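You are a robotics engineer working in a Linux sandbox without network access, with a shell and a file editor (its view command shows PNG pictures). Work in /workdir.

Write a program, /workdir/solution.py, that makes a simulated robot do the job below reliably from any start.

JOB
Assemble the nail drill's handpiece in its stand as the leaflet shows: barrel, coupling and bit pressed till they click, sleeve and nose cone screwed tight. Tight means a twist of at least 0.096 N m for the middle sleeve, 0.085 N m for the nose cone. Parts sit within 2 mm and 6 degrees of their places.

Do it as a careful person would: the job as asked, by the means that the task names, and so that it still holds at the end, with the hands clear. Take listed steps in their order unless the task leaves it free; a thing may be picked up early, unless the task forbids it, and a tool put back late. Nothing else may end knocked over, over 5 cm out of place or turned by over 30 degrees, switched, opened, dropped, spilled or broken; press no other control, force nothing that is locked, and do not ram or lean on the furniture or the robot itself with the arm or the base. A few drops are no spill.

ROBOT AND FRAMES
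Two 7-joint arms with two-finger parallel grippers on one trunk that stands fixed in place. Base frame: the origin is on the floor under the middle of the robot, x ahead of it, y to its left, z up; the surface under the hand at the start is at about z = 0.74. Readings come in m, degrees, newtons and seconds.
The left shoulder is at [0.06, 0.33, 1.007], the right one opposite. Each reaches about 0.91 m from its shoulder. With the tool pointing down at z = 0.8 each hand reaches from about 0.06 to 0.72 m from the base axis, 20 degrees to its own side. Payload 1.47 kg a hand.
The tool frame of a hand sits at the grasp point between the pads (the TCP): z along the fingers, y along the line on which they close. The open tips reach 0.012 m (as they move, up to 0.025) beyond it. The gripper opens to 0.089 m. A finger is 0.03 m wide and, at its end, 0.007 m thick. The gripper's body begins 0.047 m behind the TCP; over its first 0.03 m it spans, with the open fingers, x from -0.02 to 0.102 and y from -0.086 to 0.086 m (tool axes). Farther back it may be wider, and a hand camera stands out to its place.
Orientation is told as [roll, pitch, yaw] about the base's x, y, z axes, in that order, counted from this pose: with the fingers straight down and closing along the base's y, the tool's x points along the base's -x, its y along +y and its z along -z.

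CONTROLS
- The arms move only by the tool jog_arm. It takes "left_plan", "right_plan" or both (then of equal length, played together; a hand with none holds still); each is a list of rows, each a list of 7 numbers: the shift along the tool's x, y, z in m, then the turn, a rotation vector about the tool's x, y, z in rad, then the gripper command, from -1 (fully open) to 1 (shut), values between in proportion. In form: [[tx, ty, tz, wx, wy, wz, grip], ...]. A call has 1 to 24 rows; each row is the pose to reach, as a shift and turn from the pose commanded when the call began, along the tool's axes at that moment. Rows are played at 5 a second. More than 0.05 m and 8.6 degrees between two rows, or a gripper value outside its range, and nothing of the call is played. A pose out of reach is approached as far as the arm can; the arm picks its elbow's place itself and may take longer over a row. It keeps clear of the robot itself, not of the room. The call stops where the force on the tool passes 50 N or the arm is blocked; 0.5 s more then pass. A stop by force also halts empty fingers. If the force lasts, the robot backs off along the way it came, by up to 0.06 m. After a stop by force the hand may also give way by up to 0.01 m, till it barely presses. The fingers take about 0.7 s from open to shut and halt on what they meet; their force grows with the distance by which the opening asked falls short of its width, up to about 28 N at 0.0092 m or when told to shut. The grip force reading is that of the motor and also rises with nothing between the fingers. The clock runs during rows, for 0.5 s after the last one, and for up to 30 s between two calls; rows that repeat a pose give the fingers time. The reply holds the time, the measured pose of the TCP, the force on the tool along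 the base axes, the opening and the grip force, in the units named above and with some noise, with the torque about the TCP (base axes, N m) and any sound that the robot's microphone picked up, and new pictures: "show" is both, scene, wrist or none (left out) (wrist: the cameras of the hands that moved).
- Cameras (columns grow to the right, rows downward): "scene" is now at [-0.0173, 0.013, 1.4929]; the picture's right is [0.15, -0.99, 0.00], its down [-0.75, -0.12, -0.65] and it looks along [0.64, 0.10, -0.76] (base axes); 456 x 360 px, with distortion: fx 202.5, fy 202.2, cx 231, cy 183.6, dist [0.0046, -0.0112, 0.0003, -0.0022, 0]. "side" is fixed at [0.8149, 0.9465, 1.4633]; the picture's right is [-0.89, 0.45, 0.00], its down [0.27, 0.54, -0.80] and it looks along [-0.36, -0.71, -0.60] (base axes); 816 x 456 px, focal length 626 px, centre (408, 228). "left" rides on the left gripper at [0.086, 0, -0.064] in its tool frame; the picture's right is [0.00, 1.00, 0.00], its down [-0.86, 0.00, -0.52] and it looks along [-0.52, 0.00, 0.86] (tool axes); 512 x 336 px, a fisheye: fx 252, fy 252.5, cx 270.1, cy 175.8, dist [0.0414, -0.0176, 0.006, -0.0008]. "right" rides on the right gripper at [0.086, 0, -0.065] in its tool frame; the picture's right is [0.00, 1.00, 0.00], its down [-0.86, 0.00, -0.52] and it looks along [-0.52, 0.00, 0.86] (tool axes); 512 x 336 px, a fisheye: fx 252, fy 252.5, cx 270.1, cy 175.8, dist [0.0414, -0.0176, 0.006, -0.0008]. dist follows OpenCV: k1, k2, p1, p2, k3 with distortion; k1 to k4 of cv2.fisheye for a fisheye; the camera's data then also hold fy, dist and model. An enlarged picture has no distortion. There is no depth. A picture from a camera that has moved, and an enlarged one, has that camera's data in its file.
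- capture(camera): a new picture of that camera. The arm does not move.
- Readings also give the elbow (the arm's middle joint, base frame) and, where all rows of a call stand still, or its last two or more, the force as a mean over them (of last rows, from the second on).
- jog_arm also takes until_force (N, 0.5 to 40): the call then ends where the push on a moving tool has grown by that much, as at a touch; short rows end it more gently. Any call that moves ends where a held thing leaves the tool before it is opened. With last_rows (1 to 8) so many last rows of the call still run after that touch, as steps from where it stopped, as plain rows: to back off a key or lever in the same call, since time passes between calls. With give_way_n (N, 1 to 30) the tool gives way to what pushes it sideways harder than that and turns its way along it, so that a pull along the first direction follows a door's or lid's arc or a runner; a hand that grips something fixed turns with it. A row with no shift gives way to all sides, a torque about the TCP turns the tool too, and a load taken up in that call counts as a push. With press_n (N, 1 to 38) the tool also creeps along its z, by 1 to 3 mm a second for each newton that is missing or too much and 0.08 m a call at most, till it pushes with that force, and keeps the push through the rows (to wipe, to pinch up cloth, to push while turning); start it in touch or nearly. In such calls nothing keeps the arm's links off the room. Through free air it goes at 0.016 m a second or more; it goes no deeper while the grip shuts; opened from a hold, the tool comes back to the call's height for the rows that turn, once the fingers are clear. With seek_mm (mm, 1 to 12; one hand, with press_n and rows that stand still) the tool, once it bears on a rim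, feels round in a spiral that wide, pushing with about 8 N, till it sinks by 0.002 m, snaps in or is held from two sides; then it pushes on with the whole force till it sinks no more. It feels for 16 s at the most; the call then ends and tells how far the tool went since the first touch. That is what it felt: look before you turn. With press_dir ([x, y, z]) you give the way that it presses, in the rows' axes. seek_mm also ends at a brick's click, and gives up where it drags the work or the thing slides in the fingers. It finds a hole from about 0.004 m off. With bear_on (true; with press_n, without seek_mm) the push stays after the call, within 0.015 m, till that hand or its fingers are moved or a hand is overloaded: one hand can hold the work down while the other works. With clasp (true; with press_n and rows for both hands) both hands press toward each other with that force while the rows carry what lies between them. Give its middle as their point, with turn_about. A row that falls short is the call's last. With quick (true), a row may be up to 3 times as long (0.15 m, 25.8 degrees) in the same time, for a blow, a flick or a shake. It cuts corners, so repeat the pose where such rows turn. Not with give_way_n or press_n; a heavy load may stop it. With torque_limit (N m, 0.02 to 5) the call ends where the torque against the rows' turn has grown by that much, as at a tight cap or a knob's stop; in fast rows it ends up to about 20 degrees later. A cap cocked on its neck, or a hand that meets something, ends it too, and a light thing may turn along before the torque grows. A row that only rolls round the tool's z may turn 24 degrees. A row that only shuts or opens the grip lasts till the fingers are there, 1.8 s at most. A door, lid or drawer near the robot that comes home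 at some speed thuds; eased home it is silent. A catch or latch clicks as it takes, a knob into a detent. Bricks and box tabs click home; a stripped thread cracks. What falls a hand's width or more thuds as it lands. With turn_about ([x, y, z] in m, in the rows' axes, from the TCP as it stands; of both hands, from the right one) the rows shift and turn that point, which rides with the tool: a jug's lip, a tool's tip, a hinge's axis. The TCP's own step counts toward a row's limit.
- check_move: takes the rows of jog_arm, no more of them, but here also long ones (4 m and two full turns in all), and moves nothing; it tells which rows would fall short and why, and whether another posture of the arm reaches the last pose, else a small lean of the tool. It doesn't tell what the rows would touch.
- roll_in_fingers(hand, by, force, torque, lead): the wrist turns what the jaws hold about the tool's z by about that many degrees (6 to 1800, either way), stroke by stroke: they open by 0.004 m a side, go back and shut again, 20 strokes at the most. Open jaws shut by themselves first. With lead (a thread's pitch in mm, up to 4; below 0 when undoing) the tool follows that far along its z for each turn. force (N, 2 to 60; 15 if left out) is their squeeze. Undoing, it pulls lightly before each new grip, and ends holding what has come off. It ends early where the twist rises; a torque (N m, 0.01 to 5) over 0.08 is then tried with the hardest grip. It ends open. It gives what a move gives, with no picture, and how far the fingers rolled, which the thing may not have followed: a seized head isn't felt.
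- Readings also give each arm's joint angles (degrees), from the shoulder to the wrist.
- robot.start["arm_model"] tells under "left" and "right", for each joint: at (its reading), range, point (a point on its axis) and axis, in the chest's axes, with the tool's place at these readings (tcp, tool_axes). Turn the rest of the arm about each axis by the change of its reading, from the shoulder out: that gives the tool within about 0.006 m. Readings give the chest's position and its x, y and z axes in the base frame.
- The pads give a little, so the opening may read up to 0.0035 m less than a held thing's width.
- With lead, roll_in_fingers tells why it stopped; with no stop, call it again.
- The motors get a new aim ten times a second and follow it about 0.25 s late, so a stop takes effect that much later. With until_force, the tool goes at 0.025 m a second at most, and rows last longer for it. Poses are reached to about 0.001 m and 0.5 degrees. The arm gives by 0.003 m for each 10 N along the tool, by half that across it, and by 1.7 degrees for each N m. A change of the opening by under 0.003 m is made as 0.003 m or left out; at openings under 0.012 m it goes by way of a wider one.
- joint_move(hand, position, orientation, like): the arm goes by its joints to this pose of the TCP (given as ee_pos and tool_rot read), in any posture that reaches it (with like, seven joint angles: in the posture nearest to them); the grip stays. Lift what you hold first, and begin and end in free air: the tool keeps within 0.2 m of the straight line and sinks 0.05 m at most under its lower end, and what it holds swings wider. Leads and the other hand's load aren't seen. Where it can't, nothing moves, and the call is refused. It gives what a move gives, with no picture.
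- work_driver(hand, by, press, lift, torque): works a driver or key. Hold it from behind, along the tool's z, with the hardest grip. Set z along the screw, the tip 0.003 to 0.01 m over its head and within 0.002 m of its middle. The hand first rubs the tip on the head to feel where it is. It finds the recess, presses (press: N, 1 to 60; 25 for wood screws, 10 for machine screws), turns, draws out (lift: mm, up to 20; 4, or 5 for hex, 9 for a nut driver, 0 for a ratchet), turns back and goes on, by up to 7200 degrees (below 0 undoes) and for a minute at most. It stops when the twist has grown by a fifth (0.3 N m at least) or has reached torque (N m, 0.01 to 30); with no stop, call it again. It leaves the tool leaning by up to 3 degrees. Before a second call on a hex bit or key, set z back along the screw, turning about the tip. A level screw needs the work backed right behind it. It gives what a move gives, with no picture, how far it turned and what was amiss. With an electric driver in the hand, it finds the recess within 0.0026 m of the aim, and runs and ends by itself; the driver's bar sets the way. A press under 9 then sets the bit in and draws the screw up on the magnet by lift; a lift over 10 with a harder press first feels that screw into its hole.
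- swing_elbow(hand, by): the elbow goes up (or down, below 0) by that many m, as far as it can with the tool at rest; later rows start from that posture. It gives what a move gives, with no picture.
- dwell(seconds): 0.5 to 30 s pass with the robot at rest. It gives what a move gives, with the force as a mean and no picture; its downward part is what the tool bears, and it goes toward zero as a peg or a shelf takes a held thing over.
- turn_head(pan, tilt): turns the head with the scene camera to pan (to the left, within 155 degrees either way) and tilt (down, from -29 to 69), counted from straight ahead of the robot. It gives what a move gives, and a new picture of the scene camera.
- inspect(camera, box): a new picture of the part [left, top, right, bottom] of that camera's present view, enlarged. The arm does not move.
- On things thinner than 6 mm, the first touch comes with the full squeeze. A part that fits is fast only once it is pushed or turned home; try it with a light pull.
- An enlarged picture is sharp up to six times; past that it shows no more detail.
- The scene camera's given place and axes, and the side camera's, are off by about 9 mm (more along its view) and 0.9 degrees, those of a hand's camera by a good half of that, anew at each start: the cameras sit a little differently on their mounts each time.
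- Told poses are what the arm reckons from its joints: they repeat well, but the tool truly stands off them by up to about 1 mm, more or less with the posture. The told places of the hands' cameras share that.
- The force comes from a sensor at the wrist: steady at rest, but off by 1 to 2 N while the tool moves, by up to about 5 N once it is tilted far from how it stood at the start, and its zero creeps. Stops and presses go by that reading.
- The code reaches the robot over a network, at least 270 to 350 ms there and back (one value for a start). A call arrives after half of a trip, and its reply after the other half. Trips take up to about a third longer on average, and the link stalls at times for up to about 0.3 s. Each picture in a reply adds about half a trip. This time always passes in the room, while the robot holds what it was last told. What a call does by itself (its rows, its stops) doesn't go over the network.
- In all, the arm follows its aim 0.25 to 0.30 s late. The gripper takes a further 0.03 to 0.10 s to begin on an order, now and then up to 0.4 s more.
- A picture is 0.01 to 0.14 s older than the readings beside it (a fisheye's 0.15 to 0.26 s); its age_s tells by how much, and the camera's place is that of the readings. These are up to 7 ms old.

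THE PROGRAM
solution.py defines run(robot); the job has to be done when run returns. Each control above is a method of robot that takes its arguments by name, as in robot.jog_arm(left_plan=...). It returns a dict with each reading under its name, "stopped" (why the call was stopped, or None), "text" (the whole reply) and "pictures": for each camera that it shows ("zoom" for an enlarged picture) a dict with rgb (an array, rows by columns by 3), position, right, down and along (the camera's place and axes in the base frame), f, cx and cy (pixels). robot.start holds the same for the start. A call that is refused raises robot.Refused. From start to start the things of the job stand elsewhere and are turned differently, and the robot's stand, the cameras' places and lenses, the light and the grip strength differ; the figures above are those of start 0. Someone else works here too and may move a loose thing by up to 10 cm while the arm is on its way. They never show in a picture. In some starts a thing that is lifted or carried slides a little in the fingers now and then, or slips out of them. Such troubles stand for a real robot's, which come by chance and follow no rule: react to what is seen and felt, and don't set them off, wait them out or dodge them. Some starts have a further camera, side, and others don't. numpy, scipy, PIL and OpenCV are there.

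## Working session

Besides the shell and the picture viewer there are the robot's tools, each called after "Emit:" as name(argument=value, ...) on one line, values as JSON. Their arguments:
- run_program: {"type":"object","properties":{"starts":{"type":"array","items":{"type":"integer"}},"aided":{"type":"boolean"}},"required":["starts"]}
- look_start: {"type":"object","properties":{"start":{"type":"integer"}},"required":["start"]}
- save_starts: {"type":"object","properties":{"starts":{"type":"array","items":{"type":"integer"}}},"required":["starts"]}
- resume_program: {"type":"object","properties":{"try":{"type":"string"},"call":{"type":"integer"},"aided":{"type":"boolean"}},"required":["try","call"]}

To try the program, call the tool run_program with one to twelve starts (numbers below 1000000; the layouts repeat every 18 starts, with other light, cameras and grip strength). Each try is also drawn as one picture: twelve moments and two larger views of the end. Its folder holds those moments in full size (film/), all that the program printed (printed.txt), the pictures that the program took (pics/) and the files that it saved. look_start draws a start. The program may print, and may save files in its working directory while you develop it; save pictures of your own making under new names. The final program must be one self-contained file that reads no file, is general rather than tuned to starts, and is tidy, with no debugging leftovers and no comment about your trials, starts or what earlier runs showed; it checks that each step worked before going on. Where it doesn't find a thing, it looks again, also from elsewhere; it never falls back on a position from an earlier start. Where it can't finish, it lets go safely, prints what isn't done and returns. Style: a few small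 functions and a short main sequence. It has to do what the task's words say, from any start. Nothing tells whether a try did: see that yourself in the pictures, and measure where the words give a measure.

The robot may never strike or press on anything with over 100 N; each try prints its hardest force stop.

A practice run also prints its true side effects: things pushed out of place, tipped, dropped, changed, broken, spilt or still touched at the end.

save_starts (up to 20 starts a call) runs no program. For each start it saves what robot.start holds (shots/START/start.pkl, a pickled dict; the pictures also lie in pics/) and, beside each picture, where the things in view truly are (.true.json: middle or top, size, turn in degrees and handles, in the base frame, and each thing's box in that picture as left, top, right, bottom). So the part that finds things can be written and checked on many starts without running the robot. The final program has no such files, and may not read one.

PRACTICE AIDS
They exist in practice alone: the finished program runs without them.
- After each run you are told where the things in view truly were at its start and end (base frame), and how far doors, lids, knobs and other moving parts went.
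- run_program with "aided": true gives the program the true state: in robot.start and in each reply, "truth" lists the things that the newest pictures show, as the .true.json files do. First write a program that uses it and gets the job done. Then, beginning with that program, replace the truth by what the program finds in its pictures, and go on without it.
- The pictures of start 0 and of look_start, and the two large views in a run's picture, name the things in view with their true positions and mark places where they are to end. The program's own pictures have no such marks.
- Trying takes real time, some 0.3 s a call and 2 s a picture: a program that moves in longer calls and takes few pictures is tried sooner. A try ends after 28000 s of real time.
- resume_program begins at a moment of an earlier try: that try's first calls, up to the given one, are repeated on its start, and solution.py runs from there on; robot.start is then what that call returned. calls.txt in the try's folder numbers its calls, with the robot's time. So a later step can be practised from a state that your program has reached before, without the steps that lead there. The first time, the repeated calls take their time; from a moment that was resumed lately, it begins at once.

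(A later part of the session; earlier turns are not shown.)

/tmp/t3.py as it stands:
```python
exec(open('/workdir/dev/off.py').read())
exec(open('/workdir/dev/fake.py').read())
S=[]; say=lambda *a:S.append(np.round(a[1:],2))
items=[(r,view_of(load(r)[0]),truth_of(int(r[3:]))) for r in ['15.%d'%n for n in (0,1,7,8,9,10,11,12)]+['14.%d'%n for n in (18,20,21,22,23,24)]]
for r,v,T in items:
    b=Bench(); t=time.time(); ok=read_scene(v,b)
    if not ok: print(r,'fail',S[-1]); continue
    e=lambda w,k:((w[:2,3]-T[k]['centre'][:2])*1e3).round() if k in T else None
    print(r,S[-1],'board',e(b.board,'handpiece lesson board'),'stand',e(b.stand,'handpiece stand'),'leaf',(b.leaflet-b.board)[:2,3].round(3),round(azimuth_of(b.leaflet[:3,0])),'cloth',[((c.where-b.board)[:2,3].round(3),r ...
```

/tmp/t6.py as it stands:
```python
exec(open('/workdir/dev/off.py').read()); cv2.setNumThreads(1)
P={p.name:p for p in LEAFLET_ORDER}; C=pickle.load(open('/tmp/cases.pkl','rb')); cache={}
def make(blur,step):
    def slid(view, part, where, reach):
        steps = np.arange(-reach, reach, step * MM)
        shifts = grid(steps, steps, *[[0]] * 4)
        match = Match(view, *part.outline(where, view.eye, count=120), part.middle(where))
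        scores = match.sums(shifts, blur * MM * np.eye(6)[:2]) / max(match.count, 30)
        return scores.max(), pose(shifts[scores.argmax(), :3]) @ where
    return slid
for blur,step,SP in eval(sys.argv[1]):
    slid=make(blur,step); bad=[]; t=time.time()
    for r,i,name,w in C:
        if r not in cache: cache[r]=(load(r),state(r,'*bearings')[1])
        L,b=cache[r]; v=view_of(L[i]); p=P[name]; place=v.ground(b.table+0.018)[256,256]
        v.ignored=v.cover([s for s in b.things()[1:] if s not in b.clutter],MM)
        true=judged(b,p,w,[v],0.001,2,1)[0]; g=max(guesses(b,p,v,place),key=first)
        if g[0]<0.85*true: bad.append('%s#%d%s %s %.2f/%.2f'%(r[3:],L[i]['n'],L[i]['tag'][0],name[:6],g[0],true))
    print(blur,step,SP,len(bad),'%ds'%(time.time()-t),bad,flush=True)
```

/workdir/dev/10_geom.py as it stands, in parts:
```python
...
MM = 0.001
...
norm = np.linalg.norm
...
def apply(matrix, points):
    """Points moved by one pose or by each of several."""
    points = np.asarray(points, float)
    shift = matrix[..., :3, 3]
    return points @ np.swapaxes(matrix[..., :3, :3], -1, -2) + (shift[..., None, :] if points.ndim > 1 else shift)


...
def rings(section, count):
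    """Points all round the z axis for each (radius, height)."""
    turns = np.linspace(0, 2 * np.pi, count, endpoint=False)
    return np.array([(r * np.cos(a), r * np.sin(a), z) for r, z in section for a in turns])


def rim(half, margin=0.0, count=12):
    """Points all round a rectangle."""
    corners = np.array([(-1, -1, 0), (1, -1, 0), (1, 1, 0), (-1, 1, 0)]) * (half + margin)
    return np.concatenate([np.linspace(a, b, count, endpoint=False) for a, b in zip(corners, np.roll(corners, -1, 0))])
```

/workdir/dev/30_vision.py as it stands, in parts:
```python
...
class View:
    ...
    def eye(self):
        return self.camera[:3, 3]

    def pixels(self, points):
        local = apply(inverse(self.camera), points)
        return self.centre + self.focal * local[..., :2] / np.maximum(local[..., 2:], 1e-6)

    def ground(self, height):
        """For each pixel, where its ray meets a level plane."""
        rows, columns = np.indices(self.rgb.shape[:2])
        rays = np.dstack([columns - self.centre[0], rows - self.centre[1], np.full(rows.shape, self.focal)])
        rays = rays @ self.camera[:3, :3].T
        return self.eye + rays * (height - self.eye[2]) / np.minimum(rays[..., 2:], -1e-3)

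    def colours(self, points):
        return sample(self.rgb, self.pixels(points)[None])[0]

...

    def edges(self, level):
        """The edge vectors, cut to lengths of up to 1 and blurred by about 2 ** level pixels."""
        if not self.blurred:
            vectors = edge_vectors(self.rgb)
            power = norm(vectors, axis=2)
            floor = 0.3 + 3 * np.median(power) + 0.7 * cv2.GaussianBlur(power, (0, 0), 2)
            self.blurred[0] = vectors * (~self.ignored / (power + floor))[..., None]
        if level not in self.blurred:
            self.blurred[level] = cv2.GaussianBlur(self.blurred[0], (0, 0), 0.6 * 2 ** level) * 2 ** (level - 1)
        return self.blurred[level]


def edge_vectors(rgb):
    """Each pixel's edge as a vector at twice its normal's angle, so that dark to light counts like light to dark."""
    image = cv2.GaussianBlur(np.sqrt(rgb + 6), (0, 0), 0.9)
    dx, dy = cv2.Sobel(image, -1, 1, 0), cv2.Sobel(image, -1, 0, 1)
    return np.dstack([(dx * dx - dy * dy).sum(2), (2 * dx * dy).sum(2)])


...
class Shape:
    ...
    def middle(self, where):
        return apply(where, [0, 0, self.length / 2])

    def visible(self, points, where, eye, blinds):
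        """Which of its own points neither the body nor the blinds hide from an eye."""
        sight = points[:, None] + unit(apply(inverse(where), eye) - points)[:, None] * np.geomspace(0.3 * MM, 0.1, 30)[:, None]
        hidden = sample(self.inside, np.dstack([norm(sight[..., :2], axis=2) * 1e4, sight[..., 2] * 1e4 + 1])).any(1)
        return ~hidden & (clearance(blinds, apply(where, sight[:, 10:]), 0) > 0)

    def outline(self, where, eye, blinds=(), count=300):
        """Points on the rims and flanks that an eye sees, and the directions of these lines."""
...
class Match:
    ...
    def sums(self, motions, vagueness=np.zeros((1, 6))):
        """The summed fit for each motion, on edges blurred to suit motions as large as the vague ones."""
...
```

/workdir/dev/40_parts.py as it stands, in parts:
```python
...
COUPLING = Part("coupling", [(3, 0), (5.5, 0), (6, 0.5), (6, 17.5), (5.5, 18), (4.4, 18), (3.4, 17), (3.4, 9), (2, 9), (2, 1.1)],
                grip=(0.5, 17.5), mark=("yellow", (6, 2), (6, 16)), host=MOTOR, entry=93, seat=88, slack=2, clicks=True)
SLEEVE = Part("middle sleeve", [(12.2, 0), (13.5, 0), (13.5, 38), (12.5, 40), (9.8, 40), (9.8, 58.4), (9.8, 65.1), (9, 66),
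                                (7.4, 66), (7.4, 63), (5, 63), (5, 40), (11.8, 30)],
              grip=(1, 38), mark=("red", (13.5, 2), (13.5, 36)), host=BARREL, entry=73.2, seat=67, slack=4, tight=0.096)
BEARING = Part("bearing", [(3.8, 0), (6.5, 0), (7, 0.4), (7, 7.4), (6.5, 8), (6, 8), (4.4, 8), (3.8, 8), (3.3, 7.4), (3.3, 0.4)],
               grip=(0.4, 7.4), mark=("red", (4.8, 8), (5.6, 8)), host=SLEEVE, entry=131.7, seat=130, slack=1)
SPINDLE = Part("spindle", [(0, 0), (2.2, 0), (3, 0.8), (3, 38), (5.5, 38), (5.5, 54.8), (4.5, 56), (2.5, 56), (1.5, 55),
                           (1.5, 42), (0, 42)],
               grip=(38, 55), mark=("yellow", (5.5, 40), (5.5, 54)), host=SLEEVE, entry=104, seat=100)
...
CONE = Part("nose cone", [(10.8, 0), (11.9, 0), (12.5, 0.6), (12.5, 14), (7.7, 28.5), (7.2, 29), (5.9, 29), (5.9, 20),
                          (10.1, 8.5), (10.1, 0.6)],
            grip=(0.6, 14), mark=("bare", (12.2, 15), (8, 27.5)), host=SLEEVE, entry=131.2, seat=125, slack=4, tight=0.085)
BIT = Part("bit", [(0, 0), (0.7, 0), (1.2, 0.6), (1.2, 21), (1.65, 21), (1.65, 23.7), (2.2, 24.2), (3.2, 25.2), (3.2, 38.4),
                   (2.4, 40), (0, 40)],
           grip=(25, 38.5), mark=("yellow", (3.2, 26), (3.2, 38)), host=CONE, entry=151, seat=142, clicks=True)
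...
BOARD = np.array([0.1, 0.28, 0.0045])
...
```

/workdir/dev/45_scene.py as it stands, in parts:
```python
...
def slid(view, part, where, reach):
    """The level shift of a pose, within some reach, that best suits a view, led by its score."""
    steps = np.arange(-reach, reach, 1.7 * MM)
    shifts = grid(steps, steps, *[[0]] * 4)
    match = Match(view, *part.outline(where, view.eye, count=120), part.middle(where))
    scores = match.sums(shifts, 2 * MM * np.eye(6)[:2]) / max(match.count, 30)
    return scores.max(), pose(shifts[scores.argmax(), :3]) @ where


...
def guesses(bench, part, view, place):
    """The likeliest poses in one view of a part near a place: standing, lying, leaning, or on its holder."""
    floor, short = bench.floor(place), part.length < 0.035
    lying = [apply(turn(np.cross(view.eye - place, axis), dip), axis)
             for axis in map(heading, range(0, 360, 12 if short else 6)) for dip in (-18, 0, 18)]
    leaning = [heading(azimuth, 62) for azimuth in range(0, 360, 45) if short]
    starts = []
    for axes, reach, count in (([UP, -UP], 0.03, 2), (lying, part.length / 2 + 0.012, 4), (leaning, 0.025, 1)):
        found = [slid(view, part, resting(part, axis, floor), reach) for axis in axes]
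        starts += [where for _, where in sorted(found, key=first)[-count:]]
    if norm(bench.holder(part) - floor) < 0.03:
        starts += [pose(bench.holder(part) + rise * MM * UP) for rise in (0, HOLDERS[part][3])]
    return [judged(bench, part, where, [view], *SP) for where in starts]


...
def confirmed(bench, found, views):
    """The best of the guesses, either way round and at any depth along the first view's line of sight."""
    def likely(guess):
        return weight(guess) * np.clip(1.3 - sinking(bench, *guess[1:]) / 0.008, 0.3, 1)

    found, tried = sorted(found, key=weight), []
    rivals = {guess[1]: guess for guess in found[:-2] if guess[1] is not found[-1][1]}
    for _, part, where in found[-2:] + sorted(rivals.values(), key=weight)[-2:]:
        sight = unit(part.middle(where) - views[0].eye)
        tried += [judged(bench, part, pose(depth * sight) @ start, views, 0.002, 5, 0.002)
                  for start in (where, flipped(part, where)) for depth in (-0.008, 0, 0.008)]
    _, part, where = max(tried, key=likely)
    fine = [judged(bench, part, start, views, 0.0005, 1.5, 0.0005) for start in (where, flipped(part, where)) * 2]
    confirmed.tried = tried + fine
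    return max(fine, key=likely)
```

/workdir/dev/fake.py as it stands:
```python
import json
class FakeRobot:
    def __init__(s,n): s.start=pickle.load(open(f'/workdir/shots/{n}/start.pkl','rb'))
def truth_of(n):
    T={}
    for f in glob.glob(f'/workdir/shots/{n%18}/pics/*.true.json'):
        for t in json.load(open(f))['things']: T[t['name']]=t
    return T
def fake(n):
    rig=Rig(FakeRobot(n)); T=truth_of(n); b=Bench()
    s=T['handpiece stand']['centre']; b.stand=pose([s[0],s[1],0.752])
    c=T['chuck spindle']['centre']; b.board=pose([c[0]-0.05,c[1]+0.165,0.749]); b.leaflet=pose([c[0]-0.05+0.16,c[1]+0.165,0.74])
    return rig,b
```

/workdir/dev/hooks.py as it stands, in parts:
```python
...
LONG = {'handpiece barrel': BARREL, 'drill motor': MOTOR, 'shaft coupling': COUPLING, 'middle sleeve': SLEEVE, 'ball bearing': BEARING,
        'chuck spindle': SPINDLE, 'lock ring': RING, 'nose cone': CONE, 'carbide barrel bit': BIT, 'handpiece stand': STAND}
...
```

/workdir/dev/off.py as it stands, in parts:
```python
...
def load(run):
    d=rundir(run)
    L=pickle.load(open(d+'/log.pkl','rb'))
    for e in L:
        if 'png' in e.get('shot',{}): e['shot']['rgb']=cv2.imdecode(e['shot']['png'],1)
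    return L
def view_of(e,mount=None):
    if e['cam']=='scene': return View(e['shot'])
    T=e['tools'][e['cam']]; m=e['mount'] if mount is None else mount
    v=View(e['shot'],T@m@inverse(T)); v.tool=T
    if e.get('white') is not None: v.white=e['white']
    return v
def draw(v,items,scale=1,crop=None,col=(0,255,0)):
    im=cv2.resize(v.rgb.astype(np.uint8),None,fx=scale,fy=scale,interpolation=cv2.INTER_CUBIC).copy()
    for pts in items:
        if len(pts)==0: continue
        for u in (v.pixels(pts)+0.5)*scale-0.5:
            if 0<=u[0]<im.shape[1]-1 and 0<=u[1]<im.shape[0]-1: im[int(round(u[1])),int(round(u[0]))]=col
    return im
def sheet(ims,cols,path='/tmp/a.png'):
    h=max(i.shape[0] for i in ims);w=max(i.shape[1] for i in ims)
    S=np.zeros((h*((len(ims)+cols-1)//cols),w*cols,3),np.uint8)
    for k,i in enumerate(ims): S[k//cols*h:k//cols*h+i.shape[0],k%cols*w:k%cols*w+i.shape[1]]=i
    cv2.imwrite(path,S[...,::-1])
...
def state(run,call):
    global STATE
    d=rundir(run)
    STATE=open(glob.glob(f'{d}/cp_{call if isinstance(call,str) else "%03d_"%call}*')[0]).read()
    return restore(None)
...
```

```bash
cd /workdir && cat > /tmp/t4.py <<'E'
exec(open('/workdir/dev/off.py').read())
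SP=(.007,14,.0015); L=load('15.0'); rig,b,_=state('15.0','*searched'); ims=[]
for n,p in ((88,SLEEVE),(96,SLEEVE),(46,CONE)):
    W=b.loose[p]; v=view_of([e for e in L if e['n']==n][0]); place=v.ground(b.table+0.018)[256,256]
    G=guesses(b,p,v,place)
    for s,_,w in G[2:6]: print(n,round(s,2),(p.middle(w)-p.middle(W))*1e3,w[:3,2],W[:3,2])
    ims.append(draw(v,[p.outline(max(G,key=first)[2],v.eye)[0]])[100:420,96:416]); E=v.edges(0); ims.append(np.dstack([norm(E,axis=2)*255]*3).astype(np.uint8)[100:420,96:416])
sheet(ims[::2]+ims[1::2],3)
E
rm -f /tmp/a.png; python3 /tmp/t4.py
```

```text
88 0.3 [ 1.3042  6.9314 -1.9595] [-0.9841 -0.0811 -0.1579] [-0.9666  0.0839  0.2423]
88 0.3 [ 1.3223  7.0094 -2.055 ] [-0.9824 -0.0878 -0.1648] [-0.9666  0.0839  0.2423]
88 0.24 [ -0.0889   3.3252 -10.5402] [-0.9966 -0.0144  0.0809] [-0.9666  0.0839  0.2423]
88 0.25 [ 0.9424  6.3646 -4.0248] [-0.9942 -0.0717 -0.0805] [-0.9666  0.0839  0.2423]
96 0.27 [-0.1454  9.0535 -4.1054] [-0.9763  0.0756  0.203 ] [-0.9666  0.0839  0.2423]
96 0.3 [ 1.5025 10.1486  1.0725] [-0.9997  0.0005 -0.0228] [-0.9666  0.0839  0.2423]
96 0.3 [ 1.6371 10.73    3.5781] [-0.9992  0.026  -0.0314] [-0.9666  0.0839  0.2423]
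96 0.3 [ 1.5422 10.2068  1.2003] [-0.9997 -0.0007 -0.0252] [-0.9666  0.0839  0.2423]
46 0.12 [-6.277   0.6452  7.1839] [ 0.8248 -0.5568  0.0986] [-0.2907 -0.9095 -0.2971]
46 0.26 [-11.1168   6.1072   3.7852] [-0.5771 -0.8158  0.0371] [-0.2907 -0.9095 -0.2971]
46 0.25 [-8.7209  4.4771  1.0793] [-0.5929 -0.805   0.0184] [-0.2907 -0.9095 -0.2971]
46 0.28 [-14.5232  11.8627   9.5859] [-0.8001  0.3797  0.4644] [-0.2907 -0.9095 -0.2971]
```

View /tmp/a.png

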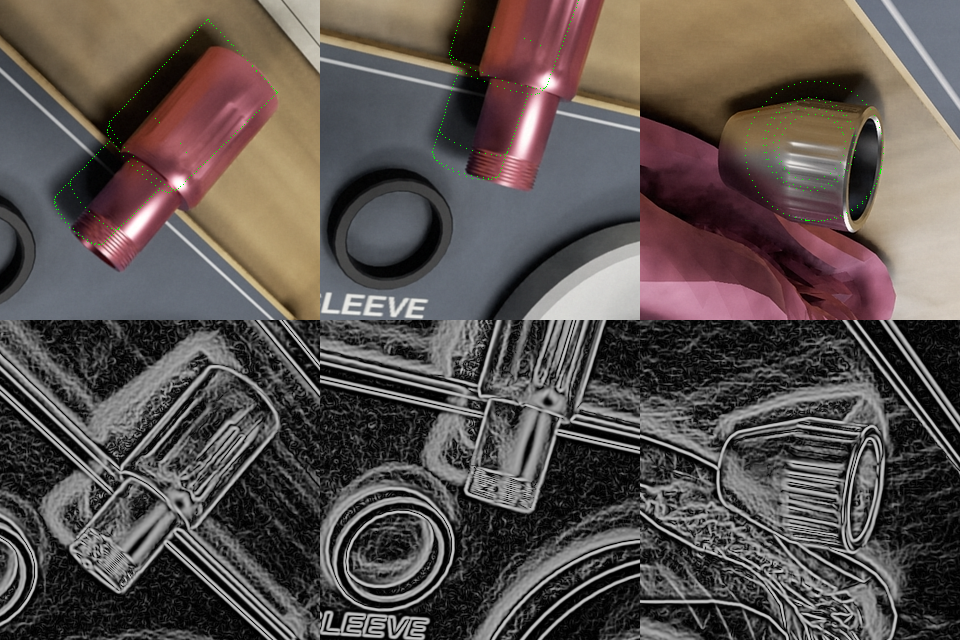

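```bash
cd /workdir && python3 - <<'E'
p='dev/30_vision.py'; s=open(p).read()
a=s.index('    def edges(self, level):'); b=s.index('        if level not in self.blurred:')
s=s[:a]+'''    def edges(self, level):
        """The vectors of the crisp edges, not those of shadows, cut to lengths of about 1 and blurred by 2 ** level pixels."""
        if not self.blurred:
            vectors = edge_vectors(self.rgb)
            power = norm(vectors, axis=2) + 1e-6
            around = cv2.GaussianBlur(power, (0, 0), EP[0])
            crisp = EP[2] * np.maximum(0, power - EP[1] * around) / (power + 0.3 + 3 * np.median(power))
            self.blurred[0] = vectors * (crisp * ~self.ignored / power)[..., None]
'''+s[b:]
open(p,'w').write(s)
E
sed -i 's/for blur,step,SP in eval/for blur,step,SP,EP in eval/; s/print(blur,step,SP,/print(blur,step,EP,{k:np.round(np.percentile(x,[0,50]),2).tolist() for k,x in TS.items()},/; s/bad=\[\]; t=/bad=[]; TS={}; t=/; s/        if g\[0\]<0.85/        TS.setdefault(name[:4],[]).append(true)\n        if g[0]<0.85/' /tmp/t6.py
(python3 /tmp/t6.py "[(2,1.7,(.007,14,.0015),(3,.8,1.2)),(4,2,(.007,14,.0015),(3,.8,1.2)),(3,2,(.007,14,.0015),(2,.8,1.4))]" > /tmp/o1 2>&1 & python3 /tmp/t6.py "[(2,1.7,(.007,14,.0015),(3,1,1.3)),(4,2,(.007,14,.0015),(3,1,1.3)),(3,2,(.007,14,.0015),(4,.7,1.1))]" > /tmp/o2 2>&1; wait); cat /tmp/o1 /tmp/o2
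```

```text
2 1.7 (3, 0.8, 1.2) {'nose': [0.18, 0.39], 'coup': [0.51, 0.56], 'moto': [0.46, 0.56], 'barr': [0.38, 0.46], 'midd': [0.4, 0.51], 'lock': [0.47, 0.57]} 2 84s ['0#46s nose c 0.23/0.42', '0#96e middle 0.23/0.51']
4 2 (3, 0.8, 1.2) {'nose': [0.17, 0.39], 'coup': [0.51, 0.56], 'moto': [0.46, 0.55], 'barr': [0.38, 0.46], 'midd': [0.4, 0.51], 'lock': [0.47, 0.57]} 1 67s ['12#85s barrel 0.27/0.50']
3 2 (2, 0.8, 1.4) {'nose': [0.19, 0.41], 'coup': [0.52, 0.58], 'moto': [0.48, 0.56], 'barr': [0.41, 0.48], 'midd': [0.41, 0.52], 'lock': [0.46, 0.58]} 4 69s ['0#96e middle 0.44/0.52', '9#50s nose c 0.37/0.44', '11#108s motor 0.32/0.48', '12#87e coupli 0.44/0.62']
2 1.7 (3, 1, 1.3) {'nose': [0.15, 0.35], 'coup': [0.46, 0.52], 'moto': [0.42, 0.53], 'barr': [0.34, 0.43], 'midd': [0.35, 0.48], 'lock': [0.43, 0.53]} 1 85s ['0#96e middle 0.20/0.49']
4 2 (3, 1, 1.3) {'nose': [0.15, 0.35], 'coup': [0.46, 0.52], 'moto': [0.42, 0.53], 'barr': [0.34, 0.43], 'midd': [0.35, 0.48], 'lock': [0.43, 0.53]} 0 69s []
3 2 (4, 0.7, 1.1) {'nose': [0.18, 0.4], 'coup': [0.53, 0.59], 'moto': [0.47, 0.57], 'barr': [0.4, 0.47], 'midd': [0.41, 0.53], 'lock': [0.49, 0.58]} 3 72s ['0#46s nose c 0.23/0.44', '11#108s motor 0.40/0.50', '12#85s barrel 0.28/0.50']
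```

```bash
cd /workdir && python3 - <<'E'
p='dev/30_vision.py'; s=open(p).read()
s=s.replace('''            around = cv2.GaussianBlur(power, (0, 0), EP[0])
            crisp = EP[2] * np.maximum(0, power - EP[1] * around) / (power + 0.3 + 3 * np.median(power))
''','''            crisp = 1.45 * np.maximum(0, power - cv2.GaussianBlur(power, (0, 0), 3)) / (power + 0.3 + 3 * np.median(power))
''')
open(p,'w').write(s)
p='dev/45_scene.py'; s=open(p).read()
s=s.replace("[view], *SP)","[view], 0.007, 14, 0.0015)").replace("steps = np.arange(-reach, reach, 1.7 * MM)","steps = np.arange(-reach, reach, 2 * MM)").replace("match.sums(shifts, 2 * MM * np.eye(6)[:2])","match.sums(shifts, 4 * MM * np.eye(6)[:2])")
s=s.replace("views, 0.002, 5, 0.002)","views, 0.004, 8, 0.002)").replace("views, 0.0005, 1.5, 0.0005)","views, 0.0007, 2, 0.0005)")
open(p,'w').write(s)
E
cat > /tmp/t4.py <<'E'
exec(open('/workdir/dev/off.py').read())
exec(open('/workdir/dev/fake.py').read())
N={v:k for k,v in LONG.items()}; R={}
for n in (0,7,8,9,10,11,12):
    r='15.%d'%n; L=load(r); rig,b,_=state(r,'*searched'); T=truth_of(n)
    for e in L:
        if e['tag'] in('examine','second') and e['n']<140:
            v=view_of(e); place=v.ground(b.table+0.018)[256,256]
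            for p,w in b.loose.items():
                if norm(p.middle(w)-T[N[p]]['centre'])<0.003 and norm(p.middle(w)-place)<0.03 and p in (COUPLING,SPINDLE,BIT,BEARING):
                    P=rings(MM*np.linspace(*p.mark[1:],5),24); s=p.visible(P,w,v.eye,[]); c=(v.colours(apply(w,P))[s]+5)/v.white
                    if s.sum()>9: R.setdefault(p.name,[]).append([np.median(c[:,1]/c[:,2]),np.median(c[:,0]/c[:,1])])
            c=(v.colours(apply(b.board,rim(BOARD,0,60)-[0,0,.004]))+5)/v.white; c=c[(c[:,0]>1.2*c[:,2])&(c[:,0]>10)]
            if len(c)>9: R.setdefault('edge',[]).append([np.percentile(c[:,1]/c[:,2],70),np.median(c[:,0]/c[:,1])])
for k,x in R.items(): print(k,np.percentile(x,[0,20,50,80,100],axis=0).T.round(2).tolist())
E
python3 /tmp/t4.py; python3 /tmp/t3.py | cut -c1-150 | sed 's/array//;s/np.float64//' | awk '{print $1,$2,$3,$4,$(NF-1)}' | tr '\n' ';'
```

```text
edge [[0.81, 1.29, 1.42, 1.65, 2.18], [1.06, 1.09, 1.18, 1.29, 1.81]]
coupling [[2.04, 2.29, 2.6, 2.74, 2.88], [1.08, 1.08, 1.1, 1.12, 1.13]]
bearing [[0.87, 0.89, 0.9, 0.92, 0.96], [2.24, 3.19, 3.82, 4.23, 4.63]]
spindle [[2.72, 2.82, 2.97, 3.04, 3.2], [1.37, 1.38, 1.39, 1.4, 1.42]]
bit [[1.8, 1.94, 2.41, 2.75, 2.95], [1.23, 1.24, 1.27, 1.28, 1.29]]
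15.0 [0.36 0.69 0.49] (0.087))];15.1 [0.25 0.38 0.48] (0.094))];15.7 [0.38 0.5 0.49] (0.091))];15.8 [0.27 0.6 0.5 (0.088))];15.9 [0.38 0.8 0.5 (0.092))];15.10 [0.31 0.86 0.48] (0.091))];15.11 [0.28 0.42 0.41] (0.097))];15.12 [0.41 0.51 0.44] (0.096))];14.18 [0.3 0.76 0.46] (0.086))];14.20 [0.33 0.56 0.52] (0.09))];14.21 [0.36 0.7 0.5 (0.09))];14.22 [0.31 0.64 0.47] (0.091))];14.23 [0.26 0.63 0.47] (0.089))];14.24 [0.34 0.47 0.47] (0.086))];
```

```bash
cd /workdir; ls; ls dev; wc -l dev/*.py; cat mk.sh res.sh; cat dev/hooks.py dev/main.py
```

```text
dev
mk.sh
old
out.sh
pics
res.sh
runs
shots
solution.py
start0
summ.py
10_geom.py
20_arm.py
30_vision.py
40_parts.py
45_scene.py
50_seeing.py
60_grasp.py
70_handling.py
80_assembly.py
base.py
e1.py
e2.py
e3.py
e4.py
e5.py
e6.py
e7.py
e8.py
fake.py
hooks.py
main.py
off.py
sheet.py
x.py
    90 dev/10_geom.py
   266 dev/20_arm.py
   162 dev/30_vision.py
   130 dev/40_parts.py
   143 dev/45_scene.py
   153 dev/50_seeing.py
   106 dev/60_grasp.py
    89 dev/70_handling.py
   211 dev/80_assembly.py
    62 dev/base.py
    21 dev/e1.py
    29 dev/e2.py
    28 dev/e3.py
    27 dev/e4.py
    48 dev/e5.py
    33 dev/e6.py
    34 dev/e7.py
    13 dev/e8.py
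    13 dev/fake.py
    94 dev/hooks.py
     9 dev/main.py
    89 dev/off.py
    11 dev/sheet.py
    70 dev/x.py
  1931 total
#!/bin/bash
cat "$@" > /workdir/solution.py
#!/bin/bash
# res.sh run call expfile
D=$(ls -d runs/$(printf %03d $1)_*); echo "STATE = '$(cat $D/cp_$(printf %03d $2)_*)'" > /tmp/state.py
cat dev/[1-8][0-9]_*.py dev/hooks.py /tmp/state.py "${@:3}" > solution.py; basename $D

import pickle, time, traceback
_out = open('out.txt', 'w') if 'NOLOG' not in globals() else None
LOG = []
TRUTH = {}
T0 = time.time()
def say(*a):
    print('%4d' % (time.time() - T0), ' '.join(str(np.round(x, 4).tolist()) if isinstance(x, (np.ndarray, float)) else str(x) for x in a), file=_out, flush=True)
def note_truth(r):
    for t in r.get('truth') or []:
        TRUTH[t['name']] = t
_call = Rig.call
NCALL = [0]
TAG = ['']
NOTE = {}
def call(self, control, **a):
    try:
        r = _call(self, control, **a)
    except Trouble as e:
        say('  !refused', e); raise
    NCALL[0] += 1
    note_truth(r)
    extra = [l for l in r['text'].split('\n') if not l.startswith(('left_', 'right_', 'chest', 'head', 'time', 'left joints', 'right joints'))]
    if control not in ('inspect', 'capture', 'turn_head', 'check_move') and (extra or r['stopped']):
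        say('  #%d' % NCALL[0], control, ' | '.join(extra)[:500])
    if control == 'inspect':
        shot = dict(r['pictures']['zoom']); shot['png'] = cv2.imencode('.png', shot.pop('rgb'))[1]
        arm = getattr(self, a['camera'], None)
        LOG.append(dict(note=dict(NOTE), tag=TAG[0], n=NCALL[0], cam=a['camera'], box=a['box'], shot=shot, mount=None if arm is None else arm.mount_error, white=None if arm is None else arm.white,
                        tools={x.name: x.tool for x in self.arms}, widths={x.name: x.opening for x in self.arms}, truth=dict(TRUTH)))
    return r
Rig.call = call
def save_log():
    pickle.dump(LOG, open('log.pkl', 'wb'))
SIZES = {'handpiece stand': 'stand', 'drill motor': 'motor', 'ball bearing': 'bearing', 'chuck spindle': 'spindle', 'lock ring': 'ring', 'handpiece barrel': 'barrel',
         'shaft coupling': 'coupling', 'middle sleeve': 'sleeve', 'nose cone': 'cone', 'carbide barrel bit': 'bit'}
import io, base64, zlib
def _rebuild(name, state):
    o = globals()[name].__new__(globals()[name]); vars(o).update(state); return o
class _P(pickle.Pickler):
    def persistent_id(s, o):
        if isinstance(o, Part): return 'part:' + o.name
        if isinstance(o, Arm): return 'arm:' + o.name
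        if o is Bench or o is Solid or o is View: return 'class:' + o.__name__
def checkpoint(label, rig, bench, **extra):
    start = {k: v for k, v in START[0].items() if k not in ('pictures', 'truth')}
    start.update({k: v for k, v in rig.readings.items() if k not in ('pictures', 'truth')})
    start['pictures'] = {k: {**v, 'rgb': np.zeros(v['rgb'].shape, np.uint8)} for k, v in START[0]['pictures'].items()}
    arms = {a.name: {k: v for k, v in vars(a).items() if k not in ('rig', 'other', 'chain', 'lens')} for a in rig.arms}
    f = io.BytesIO(); pickle.dump((start, NCALL[0], dict(TRUTH)), f); _P(f).dump((bench, arms, extra))
    open('cp_%03d_%s.txt' % (NCALL[0], label.replace(' ', '_')), 'w').write(base64.b64encode(zlib.compress(f.getvalue())).decode())
    say('== checkpoint', NCALL[0], label, 't', rig.readings['time'])
START = [None]
def restore(robot):
    f = io.BytesIO(zlib.decompress(base64.b64decode(STATE))); start, NCALL[0], truth = pickle.load(f); TRUTH.update(truth)
    START[0] = start
    class Old: pass
    old = Old(); old.start = start
    rig = Rig(old); rig.robot = robot; rig.readings.update(robot.start if robot else {})
    class U(pickle.Unpickler):
        def persistent_load(s, i):
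            kind, name = i.split(':')
            if kind == 'class': return globals()[name]
            return getattr(rig, name) if kind == 'arm' else {**{p.name: p for p in LEAFLET_ORDER + [STAND]}, 'sleeve': SLEEVE}[name]
        def find_class(s, module, name):
            return globals()[name] if name in ('Bench', 'Solid', 'View') else super().find_class(module, name)
    bench, arms, extra = U(f).load()
    for a in rig.arms: vars(a).update(arms[a.name])
    return rig, bench, extra
def _reduce_class(cls):
    return cls
LONG = {'handpiece barrel': BARREL, 'drill motor': MOTOR, 'shaft coupling': COUPLING, 'middle sleeve': SLEEVE, 'ball bearing': BEARING,
        'chuck spindle': SPINDLE, 'lock ring': RING, 'nose cone': CONE, 'carbide barrel bit': BIT, 'handpiece stand': STAND}
def true_place(part):
    return np.array(TRUTH[{v: k for k, v in LONG.items()}[part]]['centre'])
def tell_truth(*parts):
    for n, p in LONG.items():
        if p in parts and n in TRUTH: t = TRUTH[n]; say('   truth', p.name, t['centre'], 'yaw', t.get('yaw'), 'tilt', t.get('tilt'), t.get('foot_top_z'))
def DEBUG(views, items, blinds=()):
    ims = []
    for v in views:
        im = v.rgb.astype(np.uint8)
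        for k, (p, w) in enumerate(items):
            pts = p.outline(w, v.eye, list(blinds) + [s for q, u in items if q is not p for s in q.solids(u)])[0]
            for u in v.pixels(pts) if len(pts) else []:
                if 0 <= u[0] < im.shape[1] - 1 and 0 <= u[1] < im.shape[0] - 1: im[int(round(u[1])), int(round(u[0]))] = [(0, 255, 0), (255, 255, 0)][k > 0]
        ims.append(im)
    cv2.imwrite('d_%03d_%s.jpg' % (NCALL[0], TAG[0].replace(' ', '_')), np.hstack(ims)[..., ::-1], [cv2.IMWRITE_JPEG_QUALITY, 92, cv2.IMWRITE_JPEG_SAMPLING_FACTOR, cv2.IMWRITE_JPEG_SAMPLING_FACTOR_444])

def tell_found(score, part, where, tried):
    alt = max([f[0] for f in tried if f[1] is not part] + [0]); flip = max([f[0] for f in tried if f[1] is part and f[2][:3, 2] @ where[:3, 2] < 0] + [0])
    name = {v: k for k, v in LONG.items()}[part]
    err = 'err %.1f tilt %d/%d' % (norm(part.middle(where) - TRUTH[name]['centre']) * 1e3, angle(where[:3, 2], UP), TRUTH[name]['tilt']) if name in TRUTH else ''
    say('    #%d found %s %.2f alt %.2f flip %.2f' % (NCALL[0], part.name, score, alt, flip), err, part.middle(where).round(3), where[:3, 2].round(2))

_run = run
def run(robot):
    START[0] = robot.start; note_truth(robot.start)
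    try:
        _run(robot)
    except Exception:
        say(traceback.format_exc())
    save_log()
```

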